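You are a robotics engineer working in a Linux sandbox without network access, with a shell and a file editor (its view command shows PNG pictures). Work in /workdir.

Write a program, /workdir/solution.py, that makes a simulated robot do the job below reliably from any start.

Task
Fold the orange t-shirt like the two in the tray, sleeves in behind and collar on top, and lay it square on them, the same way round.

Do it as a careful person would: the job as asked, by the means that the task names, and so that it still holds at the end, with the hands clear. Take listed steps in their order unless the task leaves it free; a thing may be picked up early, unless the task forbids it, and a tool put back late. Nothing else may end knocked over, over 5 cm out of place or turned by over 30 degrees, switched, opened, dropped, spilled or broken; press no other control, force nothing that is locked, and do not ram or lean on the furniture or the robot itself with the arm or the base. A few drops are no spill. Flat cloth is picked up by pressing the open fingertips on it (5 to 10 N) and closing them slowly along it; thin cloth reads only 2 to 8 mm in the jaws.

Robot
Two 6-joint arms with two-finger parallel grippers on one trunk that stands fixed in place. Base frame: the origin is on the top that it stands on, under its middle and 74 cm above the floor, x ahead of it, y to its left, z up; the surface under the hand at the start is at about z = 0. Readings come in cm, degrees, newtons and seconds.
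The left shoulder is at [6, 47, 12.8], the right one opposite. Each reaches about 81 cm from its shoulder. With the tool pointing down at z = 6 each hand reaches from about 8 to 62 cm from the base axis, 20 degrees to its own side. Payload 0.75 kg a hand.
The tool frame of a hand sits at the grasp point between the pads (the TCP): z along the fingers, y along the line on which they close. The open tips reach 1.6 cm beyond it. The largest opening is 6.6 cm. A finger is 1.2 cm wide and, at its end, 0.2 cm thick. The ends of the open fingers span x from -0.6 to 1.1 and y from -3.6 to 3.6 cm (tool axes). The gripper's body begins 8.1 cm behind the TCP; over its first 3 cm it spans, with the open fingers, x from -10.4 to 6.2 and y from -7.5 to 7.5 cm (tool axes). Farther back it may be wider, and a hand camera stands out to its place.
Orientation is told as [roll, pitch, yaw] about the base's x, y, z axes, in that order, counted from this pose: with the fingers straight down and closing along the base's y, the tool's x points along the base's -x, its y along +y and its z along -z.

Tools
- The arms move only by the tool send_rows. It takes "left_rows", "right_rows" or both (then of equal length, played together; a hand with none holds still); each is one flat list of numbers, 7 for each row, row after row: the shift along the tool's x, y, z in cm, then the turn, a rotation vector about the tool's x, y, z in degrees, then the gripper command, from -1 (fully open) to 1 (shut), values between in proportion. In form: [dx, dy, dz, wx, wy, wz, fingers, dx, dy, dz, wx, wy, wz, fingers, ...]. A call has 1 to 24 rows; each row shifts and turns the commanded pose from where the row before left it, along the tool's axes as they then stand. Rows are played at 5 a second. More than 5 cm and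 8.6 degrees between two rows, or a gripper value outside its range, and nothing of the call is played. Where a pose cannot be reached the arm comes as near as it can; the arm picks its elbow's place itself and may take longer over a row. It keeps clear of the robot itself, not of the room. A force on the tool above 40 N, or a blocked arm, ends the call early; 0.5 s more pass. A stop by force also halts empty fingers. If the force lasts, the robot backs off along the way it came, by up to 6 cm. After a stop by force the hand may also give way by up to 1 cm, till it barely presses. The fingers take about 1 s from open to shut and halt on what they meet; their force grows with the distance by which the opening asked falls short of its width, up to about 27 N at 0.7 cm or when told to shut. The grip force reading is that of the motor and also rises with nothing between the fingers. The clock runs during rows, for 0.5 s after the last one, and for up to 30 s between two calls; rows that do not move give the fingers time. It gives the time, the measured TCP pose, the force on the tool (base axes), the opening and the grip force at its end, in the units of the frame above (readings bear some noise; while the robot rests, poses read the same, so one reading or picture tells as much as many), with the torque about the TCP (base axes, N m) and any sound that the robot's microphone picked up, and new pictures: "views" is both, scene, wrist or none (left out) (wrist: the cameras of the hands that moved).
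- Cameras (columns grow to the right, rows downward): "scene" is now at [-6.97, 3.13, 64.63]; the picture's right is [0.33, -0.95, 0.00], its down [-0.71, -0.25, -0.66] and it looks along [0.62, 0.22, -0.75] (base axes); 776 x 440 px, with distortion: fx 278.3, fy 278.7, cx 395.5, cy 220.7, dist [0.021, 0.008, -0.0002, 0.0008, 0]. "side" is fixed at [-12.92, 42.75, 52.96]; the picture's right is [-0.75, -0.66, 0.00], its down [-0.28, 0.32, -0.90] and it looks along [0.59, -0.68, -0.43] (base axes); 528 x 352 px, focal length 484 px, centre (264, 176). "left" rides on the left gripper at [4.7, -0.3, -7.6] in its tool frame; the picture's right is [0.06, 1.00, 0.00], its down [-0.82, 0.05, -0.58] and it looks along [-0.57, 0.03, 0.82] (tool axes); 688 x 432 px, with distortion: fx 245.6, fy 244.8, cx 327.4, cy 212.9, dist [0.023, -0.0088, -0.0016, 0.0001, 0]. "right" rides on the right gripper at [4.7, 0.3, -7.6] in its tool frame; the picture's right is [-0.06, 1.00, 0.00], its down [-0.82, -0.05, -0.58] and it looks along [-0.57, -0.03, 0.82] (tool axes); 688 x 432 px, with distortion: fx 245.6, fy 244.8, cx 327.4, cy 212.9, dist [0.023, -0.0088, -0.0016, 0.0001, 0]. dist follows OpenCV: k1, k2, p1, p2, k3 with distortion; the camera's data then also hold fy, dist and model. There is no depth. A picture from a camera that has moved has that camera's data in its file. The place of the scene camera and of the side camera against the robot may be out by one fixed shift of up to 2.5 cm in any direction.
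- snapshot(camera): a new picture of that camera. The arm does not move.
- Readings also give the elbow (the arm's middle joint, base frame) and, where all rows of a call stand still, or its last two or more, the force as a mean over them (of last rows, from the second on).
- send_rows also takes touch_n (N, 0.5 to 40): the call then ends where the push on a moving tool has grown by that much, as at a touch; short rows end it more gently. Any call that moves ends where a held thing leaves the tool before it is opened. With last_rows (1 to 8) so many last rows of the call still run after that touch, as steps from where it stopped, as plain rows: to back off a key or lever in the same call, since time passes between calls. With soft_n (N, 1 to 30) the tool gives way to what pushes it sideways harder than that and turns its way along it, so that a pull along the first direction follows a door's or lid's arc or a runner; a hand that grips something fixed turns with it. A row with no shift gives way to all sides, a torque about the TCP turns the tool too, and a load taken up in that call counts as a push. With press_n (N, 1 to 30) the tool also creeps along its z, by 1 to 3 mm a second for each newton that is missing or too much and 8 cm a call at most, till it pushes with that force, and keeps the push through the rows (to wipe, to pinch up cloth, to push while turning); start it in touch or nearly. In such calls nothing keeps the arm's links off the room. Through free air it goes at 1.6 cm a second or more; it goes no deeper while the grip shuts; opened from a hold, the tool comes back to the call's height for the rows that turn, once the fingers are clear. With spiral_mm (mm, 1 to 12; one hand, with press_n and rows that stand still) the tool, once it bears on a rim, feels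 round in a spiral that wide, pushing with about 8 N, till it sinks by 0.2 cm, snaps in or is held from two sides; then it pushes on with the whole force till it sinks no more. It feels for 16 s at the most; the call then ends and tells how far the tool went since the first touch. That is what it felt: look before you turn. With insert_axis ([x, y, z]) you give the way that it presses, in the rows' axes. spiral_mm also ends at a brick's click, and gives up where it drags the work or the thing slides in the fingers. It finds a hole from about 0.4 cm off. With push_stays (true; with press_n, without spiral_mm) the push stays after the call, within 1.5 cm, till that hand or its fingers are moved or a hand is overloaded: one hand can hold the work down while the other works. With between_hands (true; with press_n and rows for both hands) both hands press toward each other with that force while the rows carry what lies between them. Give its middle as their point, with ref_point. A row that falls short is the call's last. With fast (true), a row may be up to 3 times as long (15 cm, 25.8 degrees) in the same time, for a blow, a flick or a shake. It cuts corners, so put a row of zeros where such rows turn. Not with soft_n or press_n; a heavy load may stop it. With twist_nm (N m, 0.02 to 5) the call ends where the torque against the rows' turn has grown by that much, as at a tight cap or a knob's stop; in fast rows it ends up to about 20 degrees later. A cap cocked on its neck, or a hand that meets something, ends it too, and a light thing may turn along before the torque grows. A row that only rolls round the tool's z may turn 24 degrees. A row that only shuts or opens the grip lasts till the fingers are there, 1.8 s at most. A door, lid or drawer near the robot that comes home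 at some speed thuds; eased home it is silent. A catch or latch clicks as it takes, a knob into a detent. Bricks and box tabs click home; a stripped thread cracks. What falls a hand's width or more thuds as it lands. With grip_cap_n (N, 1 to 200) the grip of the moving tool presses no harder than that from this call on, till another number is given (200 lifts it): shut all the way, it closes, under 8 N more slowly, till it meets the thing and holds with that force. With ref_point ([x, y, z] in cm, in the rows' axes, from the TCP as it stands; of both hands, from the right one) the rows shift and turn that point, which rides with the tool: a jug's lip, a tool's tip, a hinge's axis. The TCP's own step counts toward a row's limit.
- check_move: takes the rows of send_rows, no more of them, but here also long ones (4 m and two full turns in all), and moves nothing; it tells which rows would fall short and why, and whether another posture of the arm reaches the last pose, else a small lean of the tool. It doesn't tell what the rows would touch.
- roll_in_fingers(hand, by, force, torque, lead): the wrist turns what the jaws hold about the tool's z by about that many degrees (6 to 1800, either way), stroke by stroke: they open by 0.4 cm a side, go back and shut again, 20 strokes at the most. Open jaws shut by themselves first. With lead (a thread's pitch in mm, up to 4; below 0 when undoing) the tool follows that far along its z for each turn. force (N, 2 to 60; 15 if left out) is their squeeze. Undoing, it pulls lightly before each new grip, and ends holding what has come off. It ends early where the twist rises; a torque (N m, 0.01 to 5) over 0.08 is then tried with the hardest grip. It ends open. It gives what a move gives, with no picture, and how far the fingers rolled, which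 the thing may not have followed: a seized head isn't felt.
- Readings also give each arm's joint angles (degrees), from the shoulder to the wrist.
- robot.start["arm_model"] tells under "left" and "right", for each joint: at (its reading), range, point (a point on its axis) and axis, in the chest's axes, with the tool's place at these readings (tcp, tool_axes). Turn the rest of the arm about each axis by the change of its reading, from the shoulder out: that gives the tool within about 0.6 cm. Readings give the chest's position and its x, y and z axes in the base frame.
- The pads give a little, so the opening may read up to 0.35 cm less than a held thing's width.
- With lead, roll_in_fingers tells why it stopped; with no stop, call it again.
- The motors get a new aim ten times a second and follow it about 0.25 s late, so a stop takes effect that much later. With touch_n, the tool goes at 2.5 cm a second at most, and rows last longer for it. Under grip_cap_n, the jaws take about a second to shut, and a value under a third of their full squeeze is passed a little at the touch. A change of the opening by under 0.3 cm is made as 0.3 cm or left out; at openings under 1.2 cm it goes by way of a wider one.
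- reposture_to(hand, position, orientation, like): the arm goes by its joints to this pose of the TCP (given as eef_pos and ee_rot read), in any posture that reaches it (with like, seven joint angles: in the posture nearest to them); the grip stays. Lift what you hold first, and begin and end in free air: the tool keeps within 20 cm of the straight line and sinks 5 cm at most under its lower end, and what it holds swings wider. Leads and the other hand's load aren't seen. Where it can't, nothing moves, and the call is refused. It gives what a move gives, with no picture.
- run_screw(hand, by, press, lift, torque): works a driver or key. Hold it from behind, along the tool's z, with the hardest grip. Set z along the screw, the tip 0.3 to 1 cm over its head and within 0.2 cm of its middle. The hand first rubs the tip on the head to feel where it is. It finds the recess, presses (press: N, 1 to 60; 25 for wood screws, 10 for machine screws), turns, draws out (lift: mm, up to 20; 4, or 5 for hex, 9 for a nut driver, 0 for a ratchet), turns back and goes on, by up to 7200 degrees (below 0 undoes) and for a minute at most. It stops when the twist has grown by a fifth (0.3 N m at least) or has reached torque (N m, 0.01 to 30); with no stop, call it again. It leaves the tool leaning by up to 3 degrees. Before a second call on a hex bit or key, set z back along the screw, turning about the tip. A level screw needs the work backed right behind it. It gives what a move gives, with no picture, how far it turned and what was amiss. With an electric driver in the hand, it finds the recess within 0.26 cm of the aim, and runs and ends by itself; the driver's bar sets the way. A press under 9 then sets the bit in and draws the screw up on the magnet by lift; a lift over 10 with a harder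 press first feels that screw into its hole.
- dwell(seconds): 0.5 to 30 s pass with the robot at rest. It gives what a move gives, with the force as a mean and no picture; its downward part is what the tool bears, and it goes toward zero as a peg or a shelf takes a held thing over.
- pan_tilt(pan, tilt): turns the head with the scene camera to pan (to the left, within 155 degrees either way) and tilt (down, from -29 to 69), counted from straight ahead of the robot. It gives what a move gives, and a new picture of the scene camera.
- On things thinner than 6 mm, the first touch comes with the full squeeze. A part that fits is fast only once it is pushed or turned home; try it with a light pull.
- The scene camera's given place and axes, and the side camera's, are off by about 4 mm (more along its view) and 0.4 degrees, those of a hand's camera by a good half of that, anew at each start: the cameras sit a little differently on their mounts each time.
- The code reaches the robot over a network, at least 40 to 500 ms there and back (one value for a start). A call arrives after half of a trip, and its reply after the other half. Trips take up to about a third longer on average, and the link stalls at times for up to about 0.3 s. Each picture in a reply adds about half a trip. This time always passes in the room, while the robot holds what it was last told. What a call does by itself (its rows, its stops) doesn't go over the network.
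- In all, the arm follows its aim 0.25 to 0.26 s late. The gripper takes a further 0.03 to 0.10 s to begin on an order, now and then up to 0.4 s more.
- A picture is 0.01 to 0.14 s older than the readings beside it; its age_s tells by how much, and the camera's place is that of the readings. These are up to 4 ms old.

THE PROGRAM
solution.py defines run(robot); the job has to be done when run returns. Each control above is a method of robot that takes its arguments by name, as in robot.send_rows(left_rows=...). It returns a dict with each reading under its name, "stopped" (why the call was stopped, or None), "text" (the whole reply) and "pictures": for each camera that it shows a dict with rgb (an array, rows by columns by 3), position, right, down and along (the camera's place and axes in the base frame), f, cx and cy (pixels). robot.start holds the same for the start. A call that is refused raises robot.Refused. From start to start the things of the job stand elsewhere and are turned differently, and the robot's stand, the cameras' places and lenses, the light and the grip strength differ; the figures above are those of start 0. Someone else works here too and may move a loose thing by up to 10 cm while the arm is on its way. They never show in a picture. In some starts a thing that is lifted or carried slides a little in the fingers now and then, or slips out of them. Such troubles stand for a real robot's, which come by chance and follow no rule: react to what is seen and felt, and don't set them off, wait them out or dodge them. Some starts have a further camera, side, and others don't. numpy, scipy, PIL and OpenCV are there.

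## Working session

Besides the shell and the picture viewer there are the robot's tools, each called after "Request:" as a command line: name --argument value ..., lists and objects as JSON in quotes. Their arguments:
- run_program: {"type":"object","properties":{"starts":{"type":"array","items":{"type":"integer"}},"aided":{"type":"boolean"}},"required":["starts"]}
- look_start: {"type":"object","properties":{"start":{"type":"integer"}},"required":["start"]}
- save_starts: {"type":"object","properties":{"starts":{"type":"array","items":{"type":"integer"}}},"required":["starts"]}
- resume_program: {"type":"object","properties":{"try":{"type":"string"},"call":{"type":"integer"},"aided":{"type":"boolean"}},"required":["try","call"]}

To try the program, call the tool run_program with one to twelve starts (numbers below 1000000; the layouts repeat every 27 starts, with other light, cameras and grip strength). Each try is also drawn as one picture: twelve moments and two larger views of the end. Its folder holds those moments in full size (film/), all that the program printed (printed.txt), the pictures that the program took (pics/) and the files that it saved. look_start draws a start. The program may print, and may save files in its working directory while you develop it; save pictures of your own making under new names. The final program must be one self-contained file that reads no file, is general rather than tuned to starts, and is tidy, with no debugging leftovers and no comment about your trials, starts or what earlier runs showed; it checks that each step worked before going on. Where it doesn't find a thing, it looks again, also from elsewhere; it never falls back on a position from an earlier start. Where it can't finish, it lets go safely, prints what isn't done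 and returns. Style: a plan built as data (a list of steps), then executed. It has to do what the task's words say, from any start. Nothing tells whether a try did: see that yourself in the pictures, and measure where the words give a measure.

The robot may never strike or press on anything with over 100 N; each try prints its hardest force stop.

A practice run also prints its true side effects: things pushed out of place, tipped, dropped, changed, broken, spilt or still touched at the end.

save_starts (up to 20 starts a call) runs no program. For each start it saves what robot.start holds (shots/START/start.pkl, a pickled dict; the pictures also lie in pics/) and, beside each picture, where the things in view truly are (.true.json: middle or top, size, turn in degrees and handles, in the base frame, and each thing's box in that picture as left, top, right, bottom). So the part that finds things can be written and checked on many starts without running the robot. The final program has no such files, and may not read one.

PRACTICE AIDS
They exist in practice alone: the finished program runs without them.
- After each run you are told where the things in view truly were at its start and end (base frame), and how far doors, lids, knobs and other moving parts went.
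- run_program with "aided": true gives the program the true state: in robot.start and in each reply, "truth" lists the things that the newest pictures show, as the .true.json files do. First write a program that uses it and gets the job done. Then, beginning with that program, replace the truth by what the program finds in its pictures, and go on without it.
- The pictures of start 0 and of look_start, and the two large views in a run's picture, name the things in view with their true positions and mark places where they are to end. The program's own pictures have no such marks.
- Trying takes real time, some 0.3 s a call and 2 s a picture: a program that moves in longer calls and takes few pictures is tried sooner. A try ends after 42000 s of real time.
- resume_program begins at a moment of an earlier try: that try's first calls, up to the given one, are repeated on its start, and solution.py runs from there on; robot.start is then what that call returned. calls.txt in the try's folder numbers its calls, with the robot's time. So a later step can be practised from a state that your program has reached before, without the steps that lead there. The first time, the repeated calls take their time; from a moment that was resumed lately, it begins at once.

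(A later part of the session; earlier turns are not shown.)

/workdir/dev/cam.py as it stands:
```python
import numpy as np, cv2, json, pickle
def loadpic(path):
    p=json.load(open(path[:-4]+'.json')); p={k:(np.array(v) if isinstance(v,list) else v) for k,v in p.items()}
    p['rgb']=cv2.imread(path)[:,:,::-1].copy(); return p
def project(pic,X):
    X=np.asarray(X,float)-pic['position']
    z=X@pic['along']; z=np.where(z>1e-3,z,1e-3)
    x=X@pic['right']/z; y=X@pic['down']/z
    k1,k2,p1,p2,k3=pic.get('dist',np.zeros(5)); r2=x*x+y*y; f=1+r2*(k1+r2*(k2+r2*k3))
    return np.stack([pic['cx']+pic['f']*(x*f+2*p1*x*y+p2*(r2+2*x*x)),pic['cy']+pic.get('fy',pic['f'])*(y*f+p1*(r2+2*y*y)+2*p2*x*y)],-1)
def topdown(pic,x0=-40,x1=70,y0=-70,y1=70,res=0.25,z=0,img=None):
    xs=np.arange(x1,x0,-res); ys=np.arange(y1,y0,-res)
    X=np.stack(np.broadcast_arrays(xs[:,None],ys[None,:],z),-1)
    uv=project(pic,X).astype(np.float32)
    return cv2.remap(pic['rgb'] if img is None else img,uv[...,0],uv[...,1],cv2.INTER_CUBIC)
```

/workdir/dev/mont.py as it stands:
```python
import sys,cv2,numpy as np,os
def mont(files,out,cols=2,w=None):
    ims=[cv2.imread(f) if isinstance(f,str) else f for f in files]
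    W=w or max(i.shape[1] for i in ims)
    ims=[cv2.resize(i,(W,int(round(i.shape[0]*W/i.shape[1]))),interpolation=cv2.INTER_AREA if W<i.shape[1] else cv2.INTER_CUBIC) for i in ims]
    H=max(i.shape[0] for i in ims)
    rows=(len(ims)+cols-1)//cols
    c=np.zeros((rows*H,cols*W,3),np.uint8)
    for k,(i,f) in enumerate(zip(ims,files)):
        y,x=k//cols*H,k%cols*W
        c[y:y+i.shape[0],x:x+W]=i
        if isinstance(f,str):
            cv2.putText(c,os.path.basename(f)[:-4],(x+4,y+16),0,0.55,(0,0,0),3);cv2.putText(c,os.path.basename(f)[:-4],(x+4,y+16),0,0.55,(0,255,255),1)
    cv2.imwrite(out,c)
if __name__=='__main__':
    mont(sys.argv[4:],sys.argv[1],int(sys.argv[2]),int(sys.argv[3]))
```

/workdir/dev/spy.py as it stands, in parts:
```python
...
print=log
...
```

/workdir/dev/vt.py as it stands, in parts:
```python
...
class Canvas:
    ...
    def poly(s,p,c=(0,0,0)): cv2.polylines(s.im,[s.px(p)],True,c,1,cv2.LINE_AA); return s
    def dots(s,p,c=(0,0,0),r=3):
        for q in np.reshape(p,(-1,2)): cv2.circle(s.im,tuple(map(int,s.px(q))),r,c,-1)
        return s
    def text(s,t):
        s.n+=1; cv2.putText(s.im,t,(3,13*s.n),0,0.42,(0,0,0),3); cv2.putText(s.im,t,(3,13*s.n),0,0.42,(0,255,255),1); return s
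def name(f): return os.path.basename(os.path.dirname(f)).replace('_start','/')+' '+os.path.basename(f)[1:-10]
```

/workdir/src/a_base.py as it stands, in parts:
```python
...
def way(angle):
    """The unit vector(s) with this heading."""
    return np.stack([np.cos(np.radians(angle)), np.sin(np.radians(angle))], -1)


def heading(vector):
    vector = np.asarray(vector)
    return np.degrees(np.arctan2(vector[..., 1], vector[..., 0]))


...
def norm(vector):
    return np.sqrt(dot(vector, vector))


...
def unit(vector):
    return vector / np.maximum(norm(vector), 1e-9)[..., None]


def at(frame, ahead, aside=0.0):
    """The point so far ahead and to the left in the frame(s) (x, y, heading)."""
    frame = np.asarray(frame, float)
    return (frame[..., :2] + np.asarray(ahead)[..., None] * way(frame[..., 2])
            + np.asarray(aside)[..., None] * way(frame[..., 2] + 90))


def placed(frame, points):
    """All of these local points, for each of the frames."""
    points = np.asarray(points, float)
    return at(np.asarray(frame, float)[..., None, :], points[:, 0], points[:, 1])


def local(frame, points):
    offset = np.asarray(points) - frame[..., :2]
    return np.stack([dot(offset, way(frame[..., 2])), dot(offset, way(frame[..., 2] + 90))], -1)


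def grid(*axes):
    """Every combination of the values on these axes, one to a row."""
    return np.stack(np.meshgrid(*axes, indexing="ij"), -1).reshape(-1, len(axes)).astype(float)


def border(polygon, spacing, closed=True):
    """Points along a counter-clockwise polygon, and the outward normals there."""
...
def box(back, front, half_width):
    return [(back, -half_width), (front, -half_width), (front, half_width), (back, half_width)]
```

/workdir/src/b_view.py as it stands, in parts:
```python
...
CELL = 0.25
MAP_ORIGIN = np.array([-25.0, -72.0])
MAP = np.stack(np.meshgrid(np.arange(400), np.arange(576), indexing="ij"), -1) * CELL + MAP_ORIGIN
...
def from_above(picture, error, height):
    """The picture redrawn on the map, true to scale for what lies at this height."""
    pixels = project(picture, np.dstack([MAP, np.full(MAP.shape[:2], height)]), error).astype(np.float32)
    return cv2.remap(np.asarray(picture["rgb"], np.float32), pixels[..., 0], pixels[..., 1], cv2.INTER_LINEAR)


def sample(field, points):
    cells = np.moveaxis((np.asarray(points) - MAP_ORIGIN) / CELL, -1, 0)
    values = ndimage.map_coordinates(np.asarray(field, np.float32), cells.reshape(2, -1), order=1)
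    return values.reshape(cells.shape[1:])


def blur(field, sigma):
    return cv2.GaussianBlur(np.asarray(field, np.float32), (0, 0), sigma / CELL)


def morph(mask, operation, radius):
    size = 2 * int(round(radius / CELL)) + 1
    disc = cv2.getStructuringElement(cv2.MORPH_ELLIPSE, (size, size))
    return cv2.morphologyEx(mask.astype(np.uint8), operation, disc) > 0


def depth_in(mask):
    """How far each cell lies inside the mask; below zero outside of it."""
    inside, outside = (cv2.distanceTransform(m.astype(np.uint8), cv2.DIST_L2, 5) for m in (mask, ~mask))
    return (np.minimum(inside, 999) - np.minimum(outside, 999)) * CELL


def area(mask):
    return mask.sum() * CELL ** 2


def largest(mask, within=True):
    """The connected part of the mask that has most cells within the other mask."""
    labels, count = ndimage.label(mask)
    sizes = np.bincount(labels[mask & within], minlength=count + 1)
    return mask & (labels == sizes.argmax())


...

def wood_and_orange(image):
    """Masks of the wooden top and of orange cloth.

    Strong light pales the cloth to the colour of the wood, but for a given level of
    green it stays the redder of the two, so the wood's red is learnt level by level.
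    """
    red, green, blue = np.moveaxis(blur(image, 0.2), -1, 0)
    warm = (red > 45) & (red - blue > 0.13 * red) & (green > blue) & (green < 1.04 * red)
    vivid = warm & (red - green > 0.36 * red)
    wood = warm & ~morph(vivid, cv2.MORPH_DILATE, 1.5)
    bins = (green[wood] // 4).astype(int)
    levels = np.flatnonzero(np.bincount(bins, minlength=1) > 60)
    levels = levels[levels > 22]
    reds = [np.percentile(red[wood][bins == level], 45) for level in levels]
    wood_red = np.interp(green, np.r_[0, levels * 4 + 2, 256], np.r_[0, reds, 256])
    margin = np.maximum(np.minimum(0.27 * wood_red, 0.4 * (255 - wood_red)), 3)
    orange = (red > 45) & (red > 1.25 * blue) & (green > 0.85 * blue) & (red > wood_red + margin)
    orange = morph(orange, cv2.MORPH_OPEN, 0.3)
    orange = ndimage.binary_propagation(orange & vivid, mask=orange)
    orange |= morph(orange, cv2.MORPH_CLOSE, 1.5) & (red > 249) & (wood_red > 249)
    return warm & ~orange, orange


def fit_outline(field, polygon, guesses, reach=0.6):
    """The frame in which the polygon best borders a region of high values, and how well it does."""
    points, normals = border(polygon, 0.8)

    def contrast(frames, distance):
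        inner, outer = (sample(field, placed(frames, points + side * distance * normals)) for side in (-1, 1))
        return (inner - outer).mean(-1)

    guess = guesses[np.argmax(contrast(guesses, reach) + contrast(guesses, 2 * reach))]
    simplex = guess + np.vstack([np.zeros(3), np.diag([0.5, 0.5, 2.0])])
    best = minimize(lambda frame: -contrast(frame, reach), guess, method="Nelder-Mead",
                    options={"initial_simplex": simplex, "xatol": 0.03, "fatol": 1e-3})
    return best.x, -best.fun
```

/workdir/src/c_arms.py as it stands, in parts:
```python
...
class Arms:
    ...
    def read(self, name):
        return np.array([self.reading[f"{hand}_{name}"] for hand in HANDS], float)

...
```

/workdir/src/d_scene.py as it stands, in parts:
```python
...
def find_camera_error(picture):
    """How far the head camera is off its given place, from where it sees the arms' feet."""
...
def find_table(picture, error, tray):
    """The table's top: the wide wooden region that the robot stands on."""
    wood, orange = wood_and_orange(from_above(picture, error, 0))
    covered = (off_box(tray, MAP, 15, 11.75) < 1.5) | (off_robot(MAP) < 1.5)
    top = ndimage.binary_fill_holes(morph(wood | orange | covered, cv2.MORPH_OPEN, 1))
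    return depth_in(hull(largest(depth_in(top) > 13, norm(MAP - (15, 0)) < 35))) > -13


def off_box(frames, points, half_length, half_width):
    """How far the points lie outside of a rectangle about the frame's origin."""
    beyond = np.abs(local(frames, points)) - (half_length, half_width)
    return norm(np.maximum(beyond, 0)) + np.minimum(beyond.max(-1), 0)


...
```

View /workdir/tmp/m.png

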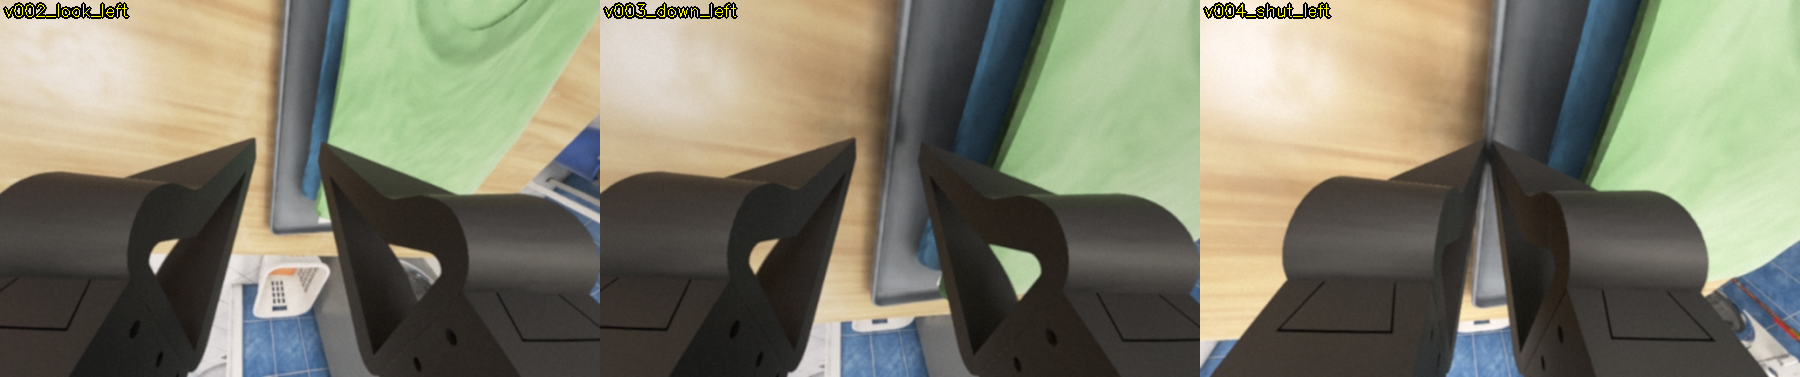

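```bash
cd /workdir; cat > src/e_cloth.py <<'E'
# ---------------------------------------------------------------- the shirt

SHIRT_LENGTH, HEM_WIDTH = 42.0, 30.5
SUN_V, SUN_RADIUS, WAVES_V, WAVES_HALF_SIZE = 13.4, 2.5, 18.1, (2.2, 4.7)
FOLD_V = 22.6


def find_print(image, mask):
    """The shirt's frame according to the sun and waves on its chest, or None if they don't show whole."""
    red, green, _ = np.moveaxis(image, -1, 0)
    pale = blur(np.minimum(green / (red + 1), 1), 0.5)
    spots = grid(np.arange(SUN_V - 4.5, WAVES_V + 3, 0.75), np.arange(-6.75, 7, 0.75))
    sun = np.clip(0.5 + SUN_RADIUS - norm(spots - (SUN_V, 0)), 0, 1)
    waves = np.clip(0.5 - off_box(np.array([WAVES_V, 0, 0]), spots, *WAVES_HALF_SIZE), 0, 1)
    pattern = sun + 0.6 * waves
    pattern, spots = unit(pattern - pattern.mean()), spots - (SUN_V, 0)

    def likeness(frames):
        values = sample(pale, placed(frames, spots))
        values -= values.mean(-1, keepdims=True)
        return values @ pattern / np.hypot(norm(values), 0.25)

    blobs = (blur(pale, 1.2) - blur(pale, 3)) * (depth_in(morph(mask, cv2.MORPH_CLOSE, 5)) > 2)
    peaks = (blobs == ndimage.maximum_filter(blobs, 9)) & (blobs > 0.02)
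    if not peaks.any():
        return None
    around = grid((-0.8, 0, 0.8), (-0.8, 0, 0.8), range(0, 360, 12))
    guesses = np.vstack([np.r_[peak, 0] + around for peak in MAP[peaks][np.argsort(-blobs[peaks])[:4]]])
    frame, quality = refine(likeness, guesses[likeness(guesses).argmax()])
    return np.r_[at(frame, -SUN_V), frame[2]] if quality > 0.76 else None


class Cloth:
    """The orange shirt as it is seen from above."""

    def __init__(self, image, mask):
        self.frame = find_print(image, mask)
        if self.frame is not None:
            mask = mask | (off_box(np.r_[at(self.frame, WAVES_V), self.frame[2]], MAP, *WAVES_HALF_SIZE) < 0.5)
        self.mask = largest(blur(ndimage.binary_fill_holes(mask), 0.35) > 0.5)
        self.cells = MAP[self.mask]
        self.middle = self.cells.mean(0)
        self.area = area(self.mask)
        self.edge = self.trace()

    def trace(self):
        """The outline, counter-clockwise, as a point every half centimetre."""
        loops = cv2.findContours(self.mask.astype(np.uint8), cv2.RETR_EXTERNAL, cv2.CHAIN_APPROX_NONE)[0]
        loop = max(loops, key=len)[:, 0, ::-1] * CELL + MAP_ORIGIN
        loop = ndimage.gaussian_filter1d(loop, 1.5, axis=0, mode="wrap")
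        run = np.r_[0, np.cumsum(norm(np.diff(loop, axis=0)))]
        return np.stack([np.interp(np.arange(0, run[-1], 0.5), run, values) for values in loop.T], -1)

    def bends(self, span):
        """The angle inside the outline at each of its points, measured over this span."""
        before, after = (np.roll(self.edge, side * int(2 * span), 0) - self.edge for side in (1, -1))
        return (heading(before) - heading(after)) % 360

    def inside(self, point, radius):
        """The middle of the cloth that lies within this radius of a point of its edge."""
        return self.cells[norm(self.cells - point) < radius].mean(0)

    def hem(self, expected, doubt):
        """The two ends of a straight edge of the hem's width near where it was put, or None."""
        bends = self.bends(4)
        corners = np.flatnonzero((bends == ndimage.minimum_filter1d(bends, 11, mode="wrap")) & (bends < 140))
        best, least = None, 6.0
        for first, last in grid(corners, corners).astype(int):
            stretch = np.roll(self.edge, -first, 0)[:(last - first) % len(self.edge) + 1]
            ends = stretch[[0, -1]]
            width = norm(ends[1] - ends[0])
            if not 23 < width < 34.5 or len(stretch) / 2 > width + 7:
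                continue
            bow = np.abs(local(np.r_[ends[0], heading(ends[1] - ends[0])], stretch)[:, 1]).mean()
            misplaced = min(np.sum((norm(order - expected) / doubt) ** 2) for order in (ends, ends[::-1]))
            fault = ((width - HEM_WIDTH) / 5) ** 2 + (bow / 1.6) ** 2 + misplaced
            if fault < least:
                best, least = ends, fault
        return best

    def extent(self, frame, starts, direction):
        """How far the cloth goes on from each of these local points in a local direction."""
        steps = np.arange(0, 45, CELL)
        rays = placed(frame, starts)[:, None] + steps[:, None] * way(frame[2] + direction)
        return steps[(sample(self.mask, rays) < 0.5).argmax(-1)]

    def flat(self):
        """The shirt's frame if it lies spread with its front up, else None."""
        if self.frame is None:
            return None
        levels = np.arange(FOLD_V - 1, 35)
        left, right = (self.extent(self.frame, grid(levels, [0]), side) for side in (90, -90))
        if min(left.min(), right.min()) < 10.5 or not 26.5 < np.median((left + right)[:5]) < 33:
            return None
        if abs(np.median((left - right)[:5])) > 5 or not self.yoke_open(self.frame):
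            return None
        skew = np.degrees(np.polyfit(levels, (left - right) / 2, 1)[0])
        return self.turned(0.5 * skew) if abs(skew) < 14 else None

    def halved(self):
        """The shirt's frame and length if it lies front up with its lower half behind, else None."""
        if self.frame is None:
            return None
        across = np.arange(-9, 9.1)
        ends = 15 + self.extent(self.frame, grid([15], across), 0)
        slope, length = np.polyfit(across, ends, 1)
        if abs(length - PILE_LENGTH) > 2 or abs(slope) > 0.2 or np.ptp(ends - slope * across) > 2.5:
            return None
        frame = self.turned(-0.6 * np.degrees(slope))
        sides = [self.extent(frame, grid([8, 13, 18], [0]), side).min() for side in (90, -90)]
        beyond_collar = self.extent(frame, grid([10], across), 180).max() - 10
        return (frame, length) if min(sides) > 11.5 and beyond_collar < 2 and self.yoke_open(frame) else None

    def yoke_open(self, frame):
        return self.extent(frame, grid([10], np.arange(-8, 8.1)), 180).min() > 5.5

    def turned(self, angle):
        """The print's frame, turned about the print."""
        frame = np.r_[at(self.frame, 15), self.frame[2] + angle]
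        return np.r_[at(frame, -15), frame[2]]


def find_cloth(picture, error, table, height=0.7):
    image = from_above(picture, error, height)
    mask = largest(ndimage.binary_fill_holes(wood_and_orange(image)[1]), table)
    return Cloth(image, mask) if area(mask & table) > 80 else None


E
python3 - <<'E'
s=open('/workdir/src/b_view.py').read()
a=s.index('def fit_outline')
s=s[:a]+'''def refine(score, guess):
    """The frame near the guess with the highest score, and that score."""
    simplex = guess + np.vstack([np.zeros(3), np.diag([0.5, 0.5, 3.0])])
    best = minimize(lambda frame: -score(frame), guess, method="Nelder-Mead",
                    options={"initial_simplex": simplex, "xatol": 0.03, "fatol": 1e-3})
    return best.x, -best.fun


def fit_outline(field, polygon, guesses):
    """The frame in which the polygon best borders a region of high values, and how well it does."""
    points, normals = border(polygon, 0.8)

    def contrast(frames, distance=0.6):
        inner, outer = (sample(field, placed(frames, points + side * distance * normals)) for side in (-1, 1))
        return (inner - outer).mean(-1)

    return refine(contrast, guesses[np.argmax(contrast(guesses) + contrast(guesses, 1.2))])


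'''
open('/workdir/src/b_view.py','w').write(s)
E
cat > tmp/a.py <<'E'
exec(open('dev/vt.py').read())
_r=refine
Q=[]
def refine(s,g):
    o=_r(s,g); Q.append(o[1]); return o
fs=sorted(glob.glob('runs/011_*/v*_flat_scene.png'))[:2]+['runs/015_start19/v009_half_scene.png']+sorted(glob.glob('runs/01[01]_*/v016_diag_scene.png'))
ims=[]
for f in fs:
    pic=loadpic(f); e=find_camera_error(pic); t=time.time(); Q.clear(); c=find_cloth(pic,e,MAP[...,0]<55); t=time.time()-t
    v=Canvas(from_above(pic,e,0.7),4,52,-40,26,4,name(f)).poly(c.edge,(255,0,0)).text(f'{c.area:.0f} {np.round(Q,2)}')
    h=c.hem(np.array([[14,17.5],[36,0]]),np.array([6,10]))
    if h is not None: v.dots([c.inside(p,3.8) for p in h]).dots(h[0],(0,0,255),2)
    if c.frame is not None: v.poly(placed(c.frame,box(0,22.6,9.4))); print(name(f),c.frame,c.flat(),c.halved())
    ims.append(v.im)
print(t); mont(ims,'tmp/m.png',7)
E
python3 tmp/a.py
```

```text
011/1 022_flat [ 45.38150274   1.37179117 205.03852662] None None
011/19 022_flat [ 48.20488667 -11.44139861 174.84027436] [ 48.21864552 -11.27920723 175.46202801] NoneTraceback (most recent call last):
  File "/workdir/tmp/a.py", line 10, in <module>
    v=Canvas(from_above(pic,e,0.7),4,52,-40,26,4,name(f)).poly(c.edge,(255,0,0)).text(f'{c.area:.0f} {np.round(Q,2)}')
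                                                               ^^^^^^
AttributeError: 'NoneType' object has no attribute 'edge'
```

View /workdir/tmp/m.png

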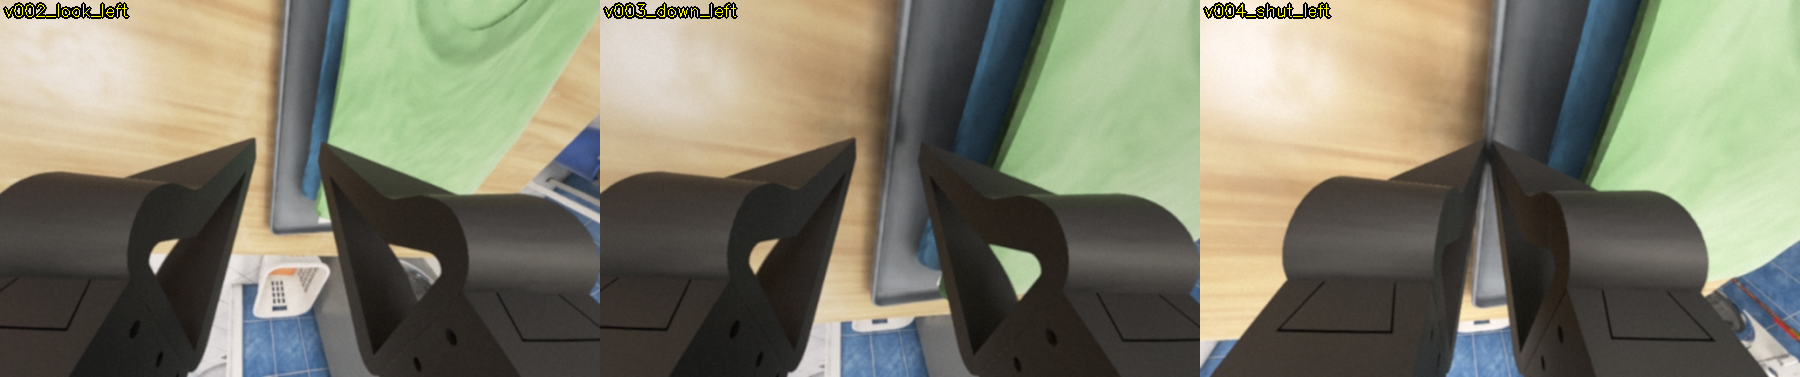

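```bash
cd /workdir; python3 - <<'E'
s=open('src/b_view.py').read()
a=s.index('def wood_and_orange'); b=s.index('def refine')
s=s[:a]+'''Colours = namedtuple("Colours", "wood orange redness")


def colours(image):
    """Masks of the wooden top and of orange cloth, and how much like that cloth each cell is (0 to 1).

    Strong light pales the cloth to the colour of the wood, but for a given level of
    green it stays the redder of the two, so the wood's red is learnt level by level.
    """
    red, green, blue = np.moveaxis(blur(image, 0.2), -1, 0)
    warm = (red > 45) & (red - blue > 0.13 * red) & (green > blue) & (green < 1.04 * red)
    vivid = warm & (red - green > 0.36 * red)
    wood = warm & ~morph(vivid, cv2.MORPH_DILATE, 1.5)
    bins = (green[wood] // 4).astype(int)
    levels = np.flatnonzero(np.bincount(bins, minlength=1) > 60)
    levels = levels[levels > 22]
    reds = [np.percentile(red[wood][bins == level], 45) for level in levels]
    wood_red = np.interp(green, np.r_[0, levels * 4 + 2, 256], np.r_[0, reds, 256])
    redness = (red - wood_red) / np.maximum(np.minimum(0.54 * wood_red, 0.8 * (255 - wood_red)), 6)
    orange = morph((red > 45) & (red > 1.25 * blue) & (green > 0.85 * blue) & (redness > 0.5), cv2.MORPH_OPEN, 0.3)
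    orange = ndimage.binary_propagation(orange & vivid, mask=orange)
    orange |= morph(orange, cv2.MORPH_CLOSE, 1.5) & (red > 249) & (wood_red > 249)
    return Colours(warm & ~orange, orange, redness.clip(0, 1))


'''+s[b:]
open('src/b_view.py','w').write(s)
s=open('src/d_scene.py').read()
s=s.replace('wood, orange = wood_and_orange(','wood, orange, _ = colours(')
open('src/d_scene.py','w').write(s)
s=open('src/e_cloth.py').read()
s=s.replace('def find_print(image, mask)','def find_print(redness, mask)').replace('''    red, green, _ = np.moveaxis(image, -1, 0)
    pale = blur(np.minimum(green / (red + 1), 1), 0.5)
''','''    pale = blur(1 - redness, 0.5)
''').replace('np.hypot(norm(values), 0.25)','np.hypot(norm(values), 1.5)').replace('blobs > 0.02','blobs > 0.1').replace('sun + 0.6 * waves','sun + 0.7 * waves')
s=s.replace('def __init__(self, image, mask):','def __init__(self, redness, mask):').replace('find_print(image, mask)','find_print(redness, mask)')
s=s.replace('''    image = from_above(picture, error, height)
    mask = largest(ndimage.binary_fill_holes(wood_and_orange(image)[1]), table)
    return Cloth(image, mask)''','''    _, orange, redness = colours(from_above(picture, error, height))
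    mask = largest(ndimage.binary_fill_holes(orange), table)
    return Cloth(redness, mask)''')
open('src/e_cloth.py','w').write(s)
E
sed -i 's/^    v=Canvas/    if c is None: print(f,e); continue\n    v=Canvas/' tmp/a.py; python3 tmp/a.py
```

```text
011/1 022_flat [ 46.5186032   -2.11032435 188.23462796] [ 46.58157814  -2.60285797 186.33788581] None
011/19 022_flat [ 48.31573379 -10.90594696 176.12214184] [ 48.31628891 -10.89772392 176.15362303] None
runs/010_start28/v016_diag_scene.png [-0.58321044 -1.12160252 -0.22073319  0.01071368  0.02829276 -0.29532706]
0.09931659698486328
```

View /workdir/tmp/m.png

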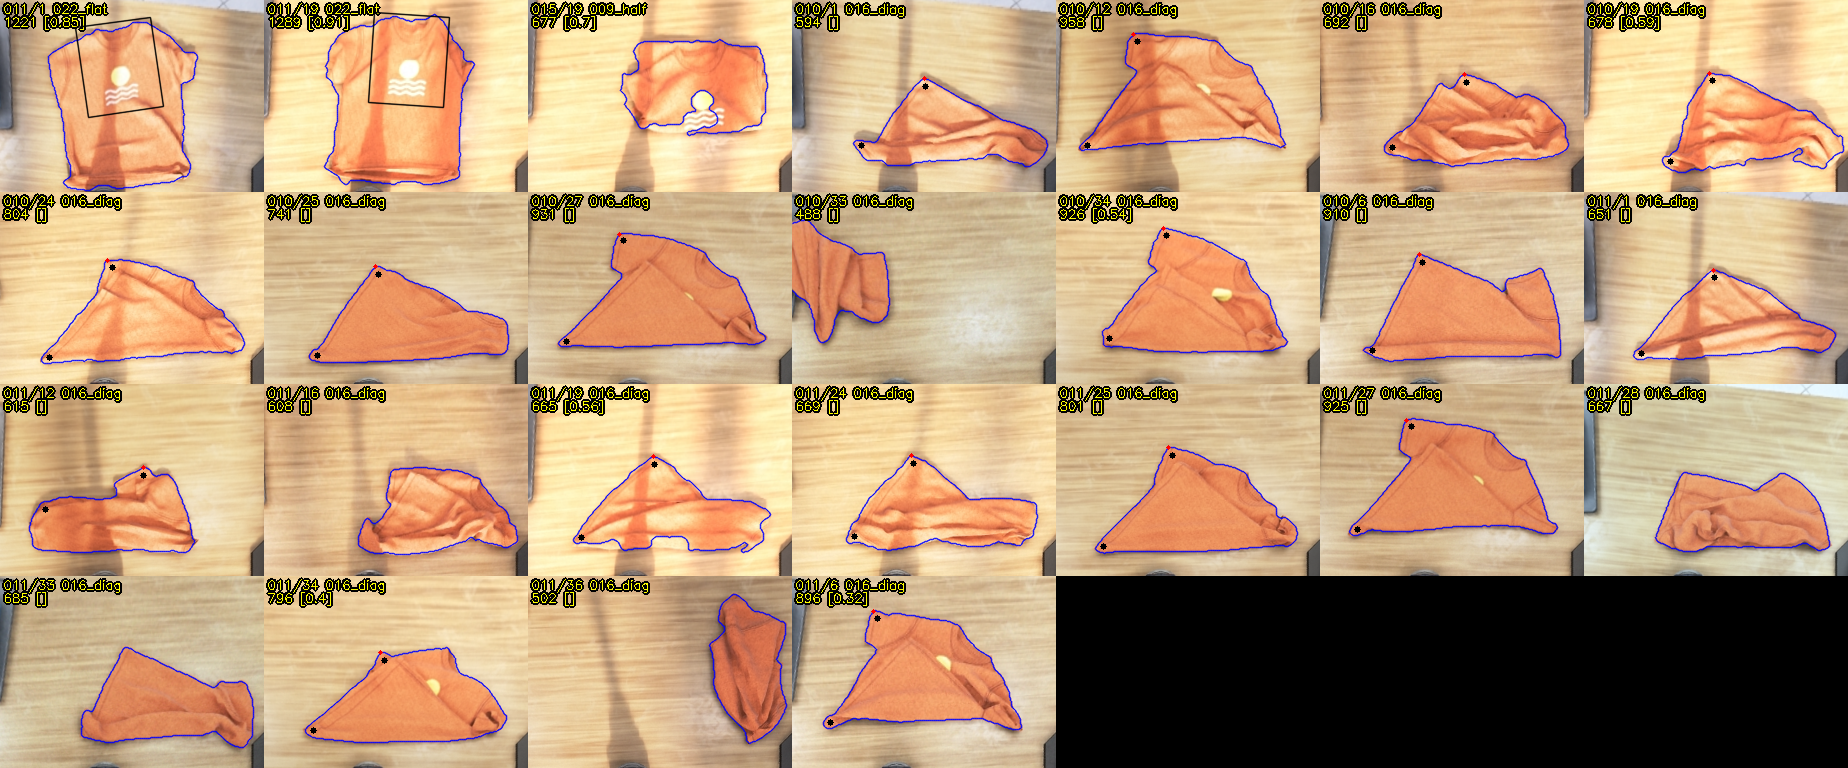

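```bash
cd /workdir; ls; ls src dev runs | head -150; cat src/a_base.py src/b_view.py
```

```text
dev
pics
runs
shots
solution.py
src
start0
tmp
dev:
c1.py
cam.py
common.py
e1.py
e10.py
e11.py
e12.py
e2.py
e3.py
e4.py
e5.py
e6.py
e7.py
e8.py
e9.py
fake.py
lg.py
lib0.py
lib1.py
lib2.py
mont.py
seq.py
spy.py
vt.py

runs:
003_start26
004_start3
005_start0
006_start0
006_start1
006_start4
006_start5
006_start6
006_start7
007_start0
007_start25
008_start0
009_start1
009_start12
009_start16
009_start19
009_start21
009_start22
009_start4
009_start6
010_start1
010_start12
010_start16
010_start19
010_start24
010_start25
010_start27
010_start28
010_start33
010_start34
010_start36
010_start6
011_start1
011_start12
011_start16
011_start19
011_start24
011_start25
011_start27
011_start28
011_start33
011_start34
011_start36
011_start6
012_start12
012_start19
012_start34
012_start36
013_start19
014_start19
015_start19
016_start19
017_start19
018_start19
019_start19
020_start19
021_start0
021_start19
022_start19
023_start10
023_start13
023_start19
023_start2
023_start21
023_start26
023_start3
023_start32
023_start5
023_start7
023_start8
023_start9
024_start10
024_start19
024_start2
024_start21
024_start7
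024_start9

src:
a_base.py
b_view.py
c_arms.py
d_scene.py
e_cloth.py
"""Fold the orange t-shirt and lay it on the folded shirts in the tray.

Lengths are in cm and angles in degrees, in the robot's base frame. A shirt's own
frame has its origin between the collar's peaks, v down toward the hem and u across.
"""
from collections import namedtuple

import cv2
import numpy as np
from scipy import ndimage
from scipy.optimize import least_squares, minimize
from scipy.spatial.transform import Rotation


class Setback(Exception):
    """A step did not work out; the state has to be looked at anew."""


# ---------------------------------------------------------------- plane geometry

def way(angle):
    """The unit vector(s) with this heading."""
    return np.stack([np.cos(np.radians(angle)), np.sin(np.radians(angle))], -1)


def heading(vector):
    vector = np.asarray(vector)
    return np.degrees(np.arctan2(vector[..., 1], vector[..., 0]))


def wrap(angle, about=0):
    return (angle - about + 180) % 360 - 180 + about


def norm(vector):
    return np.sqrt(dot(vector, vector))


def dot(a, b):
    return np.einsum("...i,...i", a, b)


def unit(vector):
    return vector / np.maximum(norm(vector), 1e-9)[..., None]


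def at(frame, ahead, aside=0.0):
    """The point so far ahead and to the left in the frame(s) (x, y, heading)."""
    frame = np.asarray(frame, float)
    return (frame[..., :2] + np.asarray(ahead)[..., None] * way(frame[..., 2])
            + np.asarray(aside)[..., None] * way(frame[..., 2] + 90))


def placed(frame, points):
    """All of these local points, for each of the frames."""
    points = np.asarray(points, float)
    return at(np.asarray(frame, float)[..., None, :], points[:, 0], points[:, 1])


def local(frame, points):
    offset = np.asarray(points) - frame[..., :2]
    return np.stack([dot(offset, way(frame[..., 2])), dot(offset, way(frame[..., 2] + 90))], -1)


def grid(*axes):
    """Every combination of the values on these axes, one to a row."""
    return np.stack(np.meshgrid(*axes, indexing="ij"), -1).reshape(-1, len(axes)).astype(float)


def border(polygon, spacing, closed=True):
    """Points along a counter-clockwise polygon, and the outward normals there."""
    polygon = np.asarray(polygon, float)
    points, normals = [], []
    for a, b in zip(polygon if closed else polygon[:-1], np.roll(polygon, -1, 0)):
        count = int(np.ceil(norm(b - a) / spacing))
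        points += list(np.linspace(a, b, count, endpoint=False))
        normals += [way(heading(b - a) - 90)] * count
    return np.array(points), np.array(normals)


def box(back, front, half_width):
    return [(back, -half_width), (front, -half_width), (front, half_width), (back, half_width)]


# ---------------------------------------------------------------- pictures

CELL = 0.25
MAP_ORIGIN = np.array([-25.0, -72.0])
MAP = np.stack(np.meshgrid(np.arange(400), np.arange(576), indexing="ij"), -1) * CELL + MAP_ORIGIN


def project(picture, points, error):
    """Where points show in a picture whose camera is off its given place by this error (shift, turn)."""
    rays = np.asarray(points, float) - picture["position"] - error[:3]
    rays = rays @ Rotation.from_rotvec(error[3:], degrees=True).as_matrix()
    depth = np.maximum(rays @ np.asarray(picture["along"]), 1e-3)
    x, y = rays @ np.asarray(picture["right"]) / depth, rays @ np.asarray(picture["down"]) / depth
    k1, k2, p1, p2, k3 = picture.get("dist", np.zeros(5))
    r2 = x * x + y * y
    radial = 1 + r2 * (k1 + r2 * (k2 + r2 * k3))
    column = x * radial + 2 * p1 * x * y + p2 * (r2 + 2 * x * x)
    row = y * radial + p1 * (r2 + 2 * y * y) + 2 * p2 * x * y
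    return np.stack([picture["cx"] + picture["f"] * column,
                     picture["cy"] + picture.get("fy", picture["f"]) * row], -1)


def from_above(picture, error, height):
    """The picture redrawn on the map, true to scale for what lies at this height."""
    pixels = project(picture, np.dstack([MAP, np.full(MAP.shape[:2], height)]), error).astype(np.float32)
    return cv2.remap(np.asarray(picture["rgb"], np.float32), pixels[..., 0], pixels[..., 1], cv2.INTER_LINEAR)


def sample(field, points):
    cells = np.moveaxis((np.asarray(points) - MAP_ORIGIN) / CELL, -1, 0)
    values = ndimage.map_coordinates(np.asarray(field, np.float32), cells.reshape(2, -1), order=1)
    return values.reshape(cells.shape[1:])


def blur(field, sigma):
    return cv2.GaussianBlur(np.asarray(field, np.float32), (0, 0), sigma / CELL)


def morph(mask, operation, radius):
    size = 2 * int(round(radius / CELL)) + 1
    disc = cv2.getStructuringElement(cv2.MORPH_ELLIPSE, (size, size))
    return cv2.morphologyEx(mask.astype(np.uint8), operation, disc) > 0


def depth_in(mask):
    """How far each cell lies inside the mask; below zero outside of it."""
    inside, outside = (cv2.distanceTransform(m.astype(np.uint8), cv2.DIST_L2, 5) for m in (mask, ~mask))
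    return (np.minimum(inside, 999) - np.minimum(outside, 999)) * CELL


def area(mask):
    return mask.sum() * CELL ** 2


def largest(mask, within=True):
    """The connected part of the mask that has most cells within the other mask."""
    labels, count = ndimage.label(mask)
    sizes = np.bincount(labels[mask & within], minlength=count + 1)
    return mask & (labels == sizes.argmax())


def hull(mask):
    filled = np.zeros(mask.shape, np.uint8)
    if mask.any():
        cv2.fillConvexPoly(filled, cv2.convexHull(cv2.findNonZero(mask.astype(np.uint8))), 1)
    return filled > 0


Colours = namedtuple("Colours", "wood orange redness")


def colours(image):
    """Masks of the wooden top and of orange cloth, and how much like that cloth each cell is (0 to 1).

    Strong light pales the cloth to the colour of the wood, but for a given level of
    green it stays the redder of the two, so the wood's red is learnt level by level.
    """
    red, green, blue = np.moveaxis(blur(image, 0.2), -1, 0)
    warm = (red > 45) & (red - blue > 0.13 * red) & (green > blue) & (green < 1.04 * red)
    vivid = warm & (red - green > 0.36 * red)
    wood = warm & ~morph(vivid, cv2.MORPH_DILATE, 1.5)
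    bins = (green[wood] // 4).astype(int)
    levels = np.flatnonzero(np.bincount(bins, minlength=1) > 60)
    levels = levels[levels > 22]
    reds = [np.percentile(red[wood][bins == level], 45) for level in levels]
    wood_red = np.interp(green, np.r_[0, levels * 4 + 2, 256], np.r_[0, reds, 256])
    redness = (red - wood_red) / np.maximum(np.minimum(0.54 * wood_red, 0.8 * (255 - wood_red)), 6)
    orange = morph((red > 45) & (red > 1.25 * blue) & (green > 0.85 * blue) & (redness > 0.5), cv2.MORPH_OPEN, 0.3)
    orange = ndimage.binary_propagation(orange & vivid, mask=orange)
    orange |= morph(orange, cv2.MORPH_CLOSE, 1.5) & (red > 249) & (wood_red > 249)
    return Colours(warm & ~orange, orange, redness.clip(0, 1))


def refine(score, guess):
    """The frame near the guess with the highest score, and that score."""
    simplex = guess + np.vstack([np.zeros(3), np.diag([0.5, 0.5, 3.0])])
    best = minimize(lambda frame: -score(frame), guess, method="Nelder-Mead",
                    options={"initial_simplex": simplex, "xatol": 0.03, "fatol": 1e-3})
    return best.x, -best.fun


def fit_outline(field, polygon, guesses):
    """The frame in which the polygon best borders a region of high values, and how well it does."""
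    points, normals = border(polygon, 0.8)

    def contrast(frames, distance=0.6):
        inner, outer = (sample(field, placed(frames, points + side * distance * normals)) for side in (-1, 1))
        return (inner - outer).mean(-1)

    return refine(contrast, guesses[np.argmax(contrast(guesses) + contrast(guesses, 1.2))])
```

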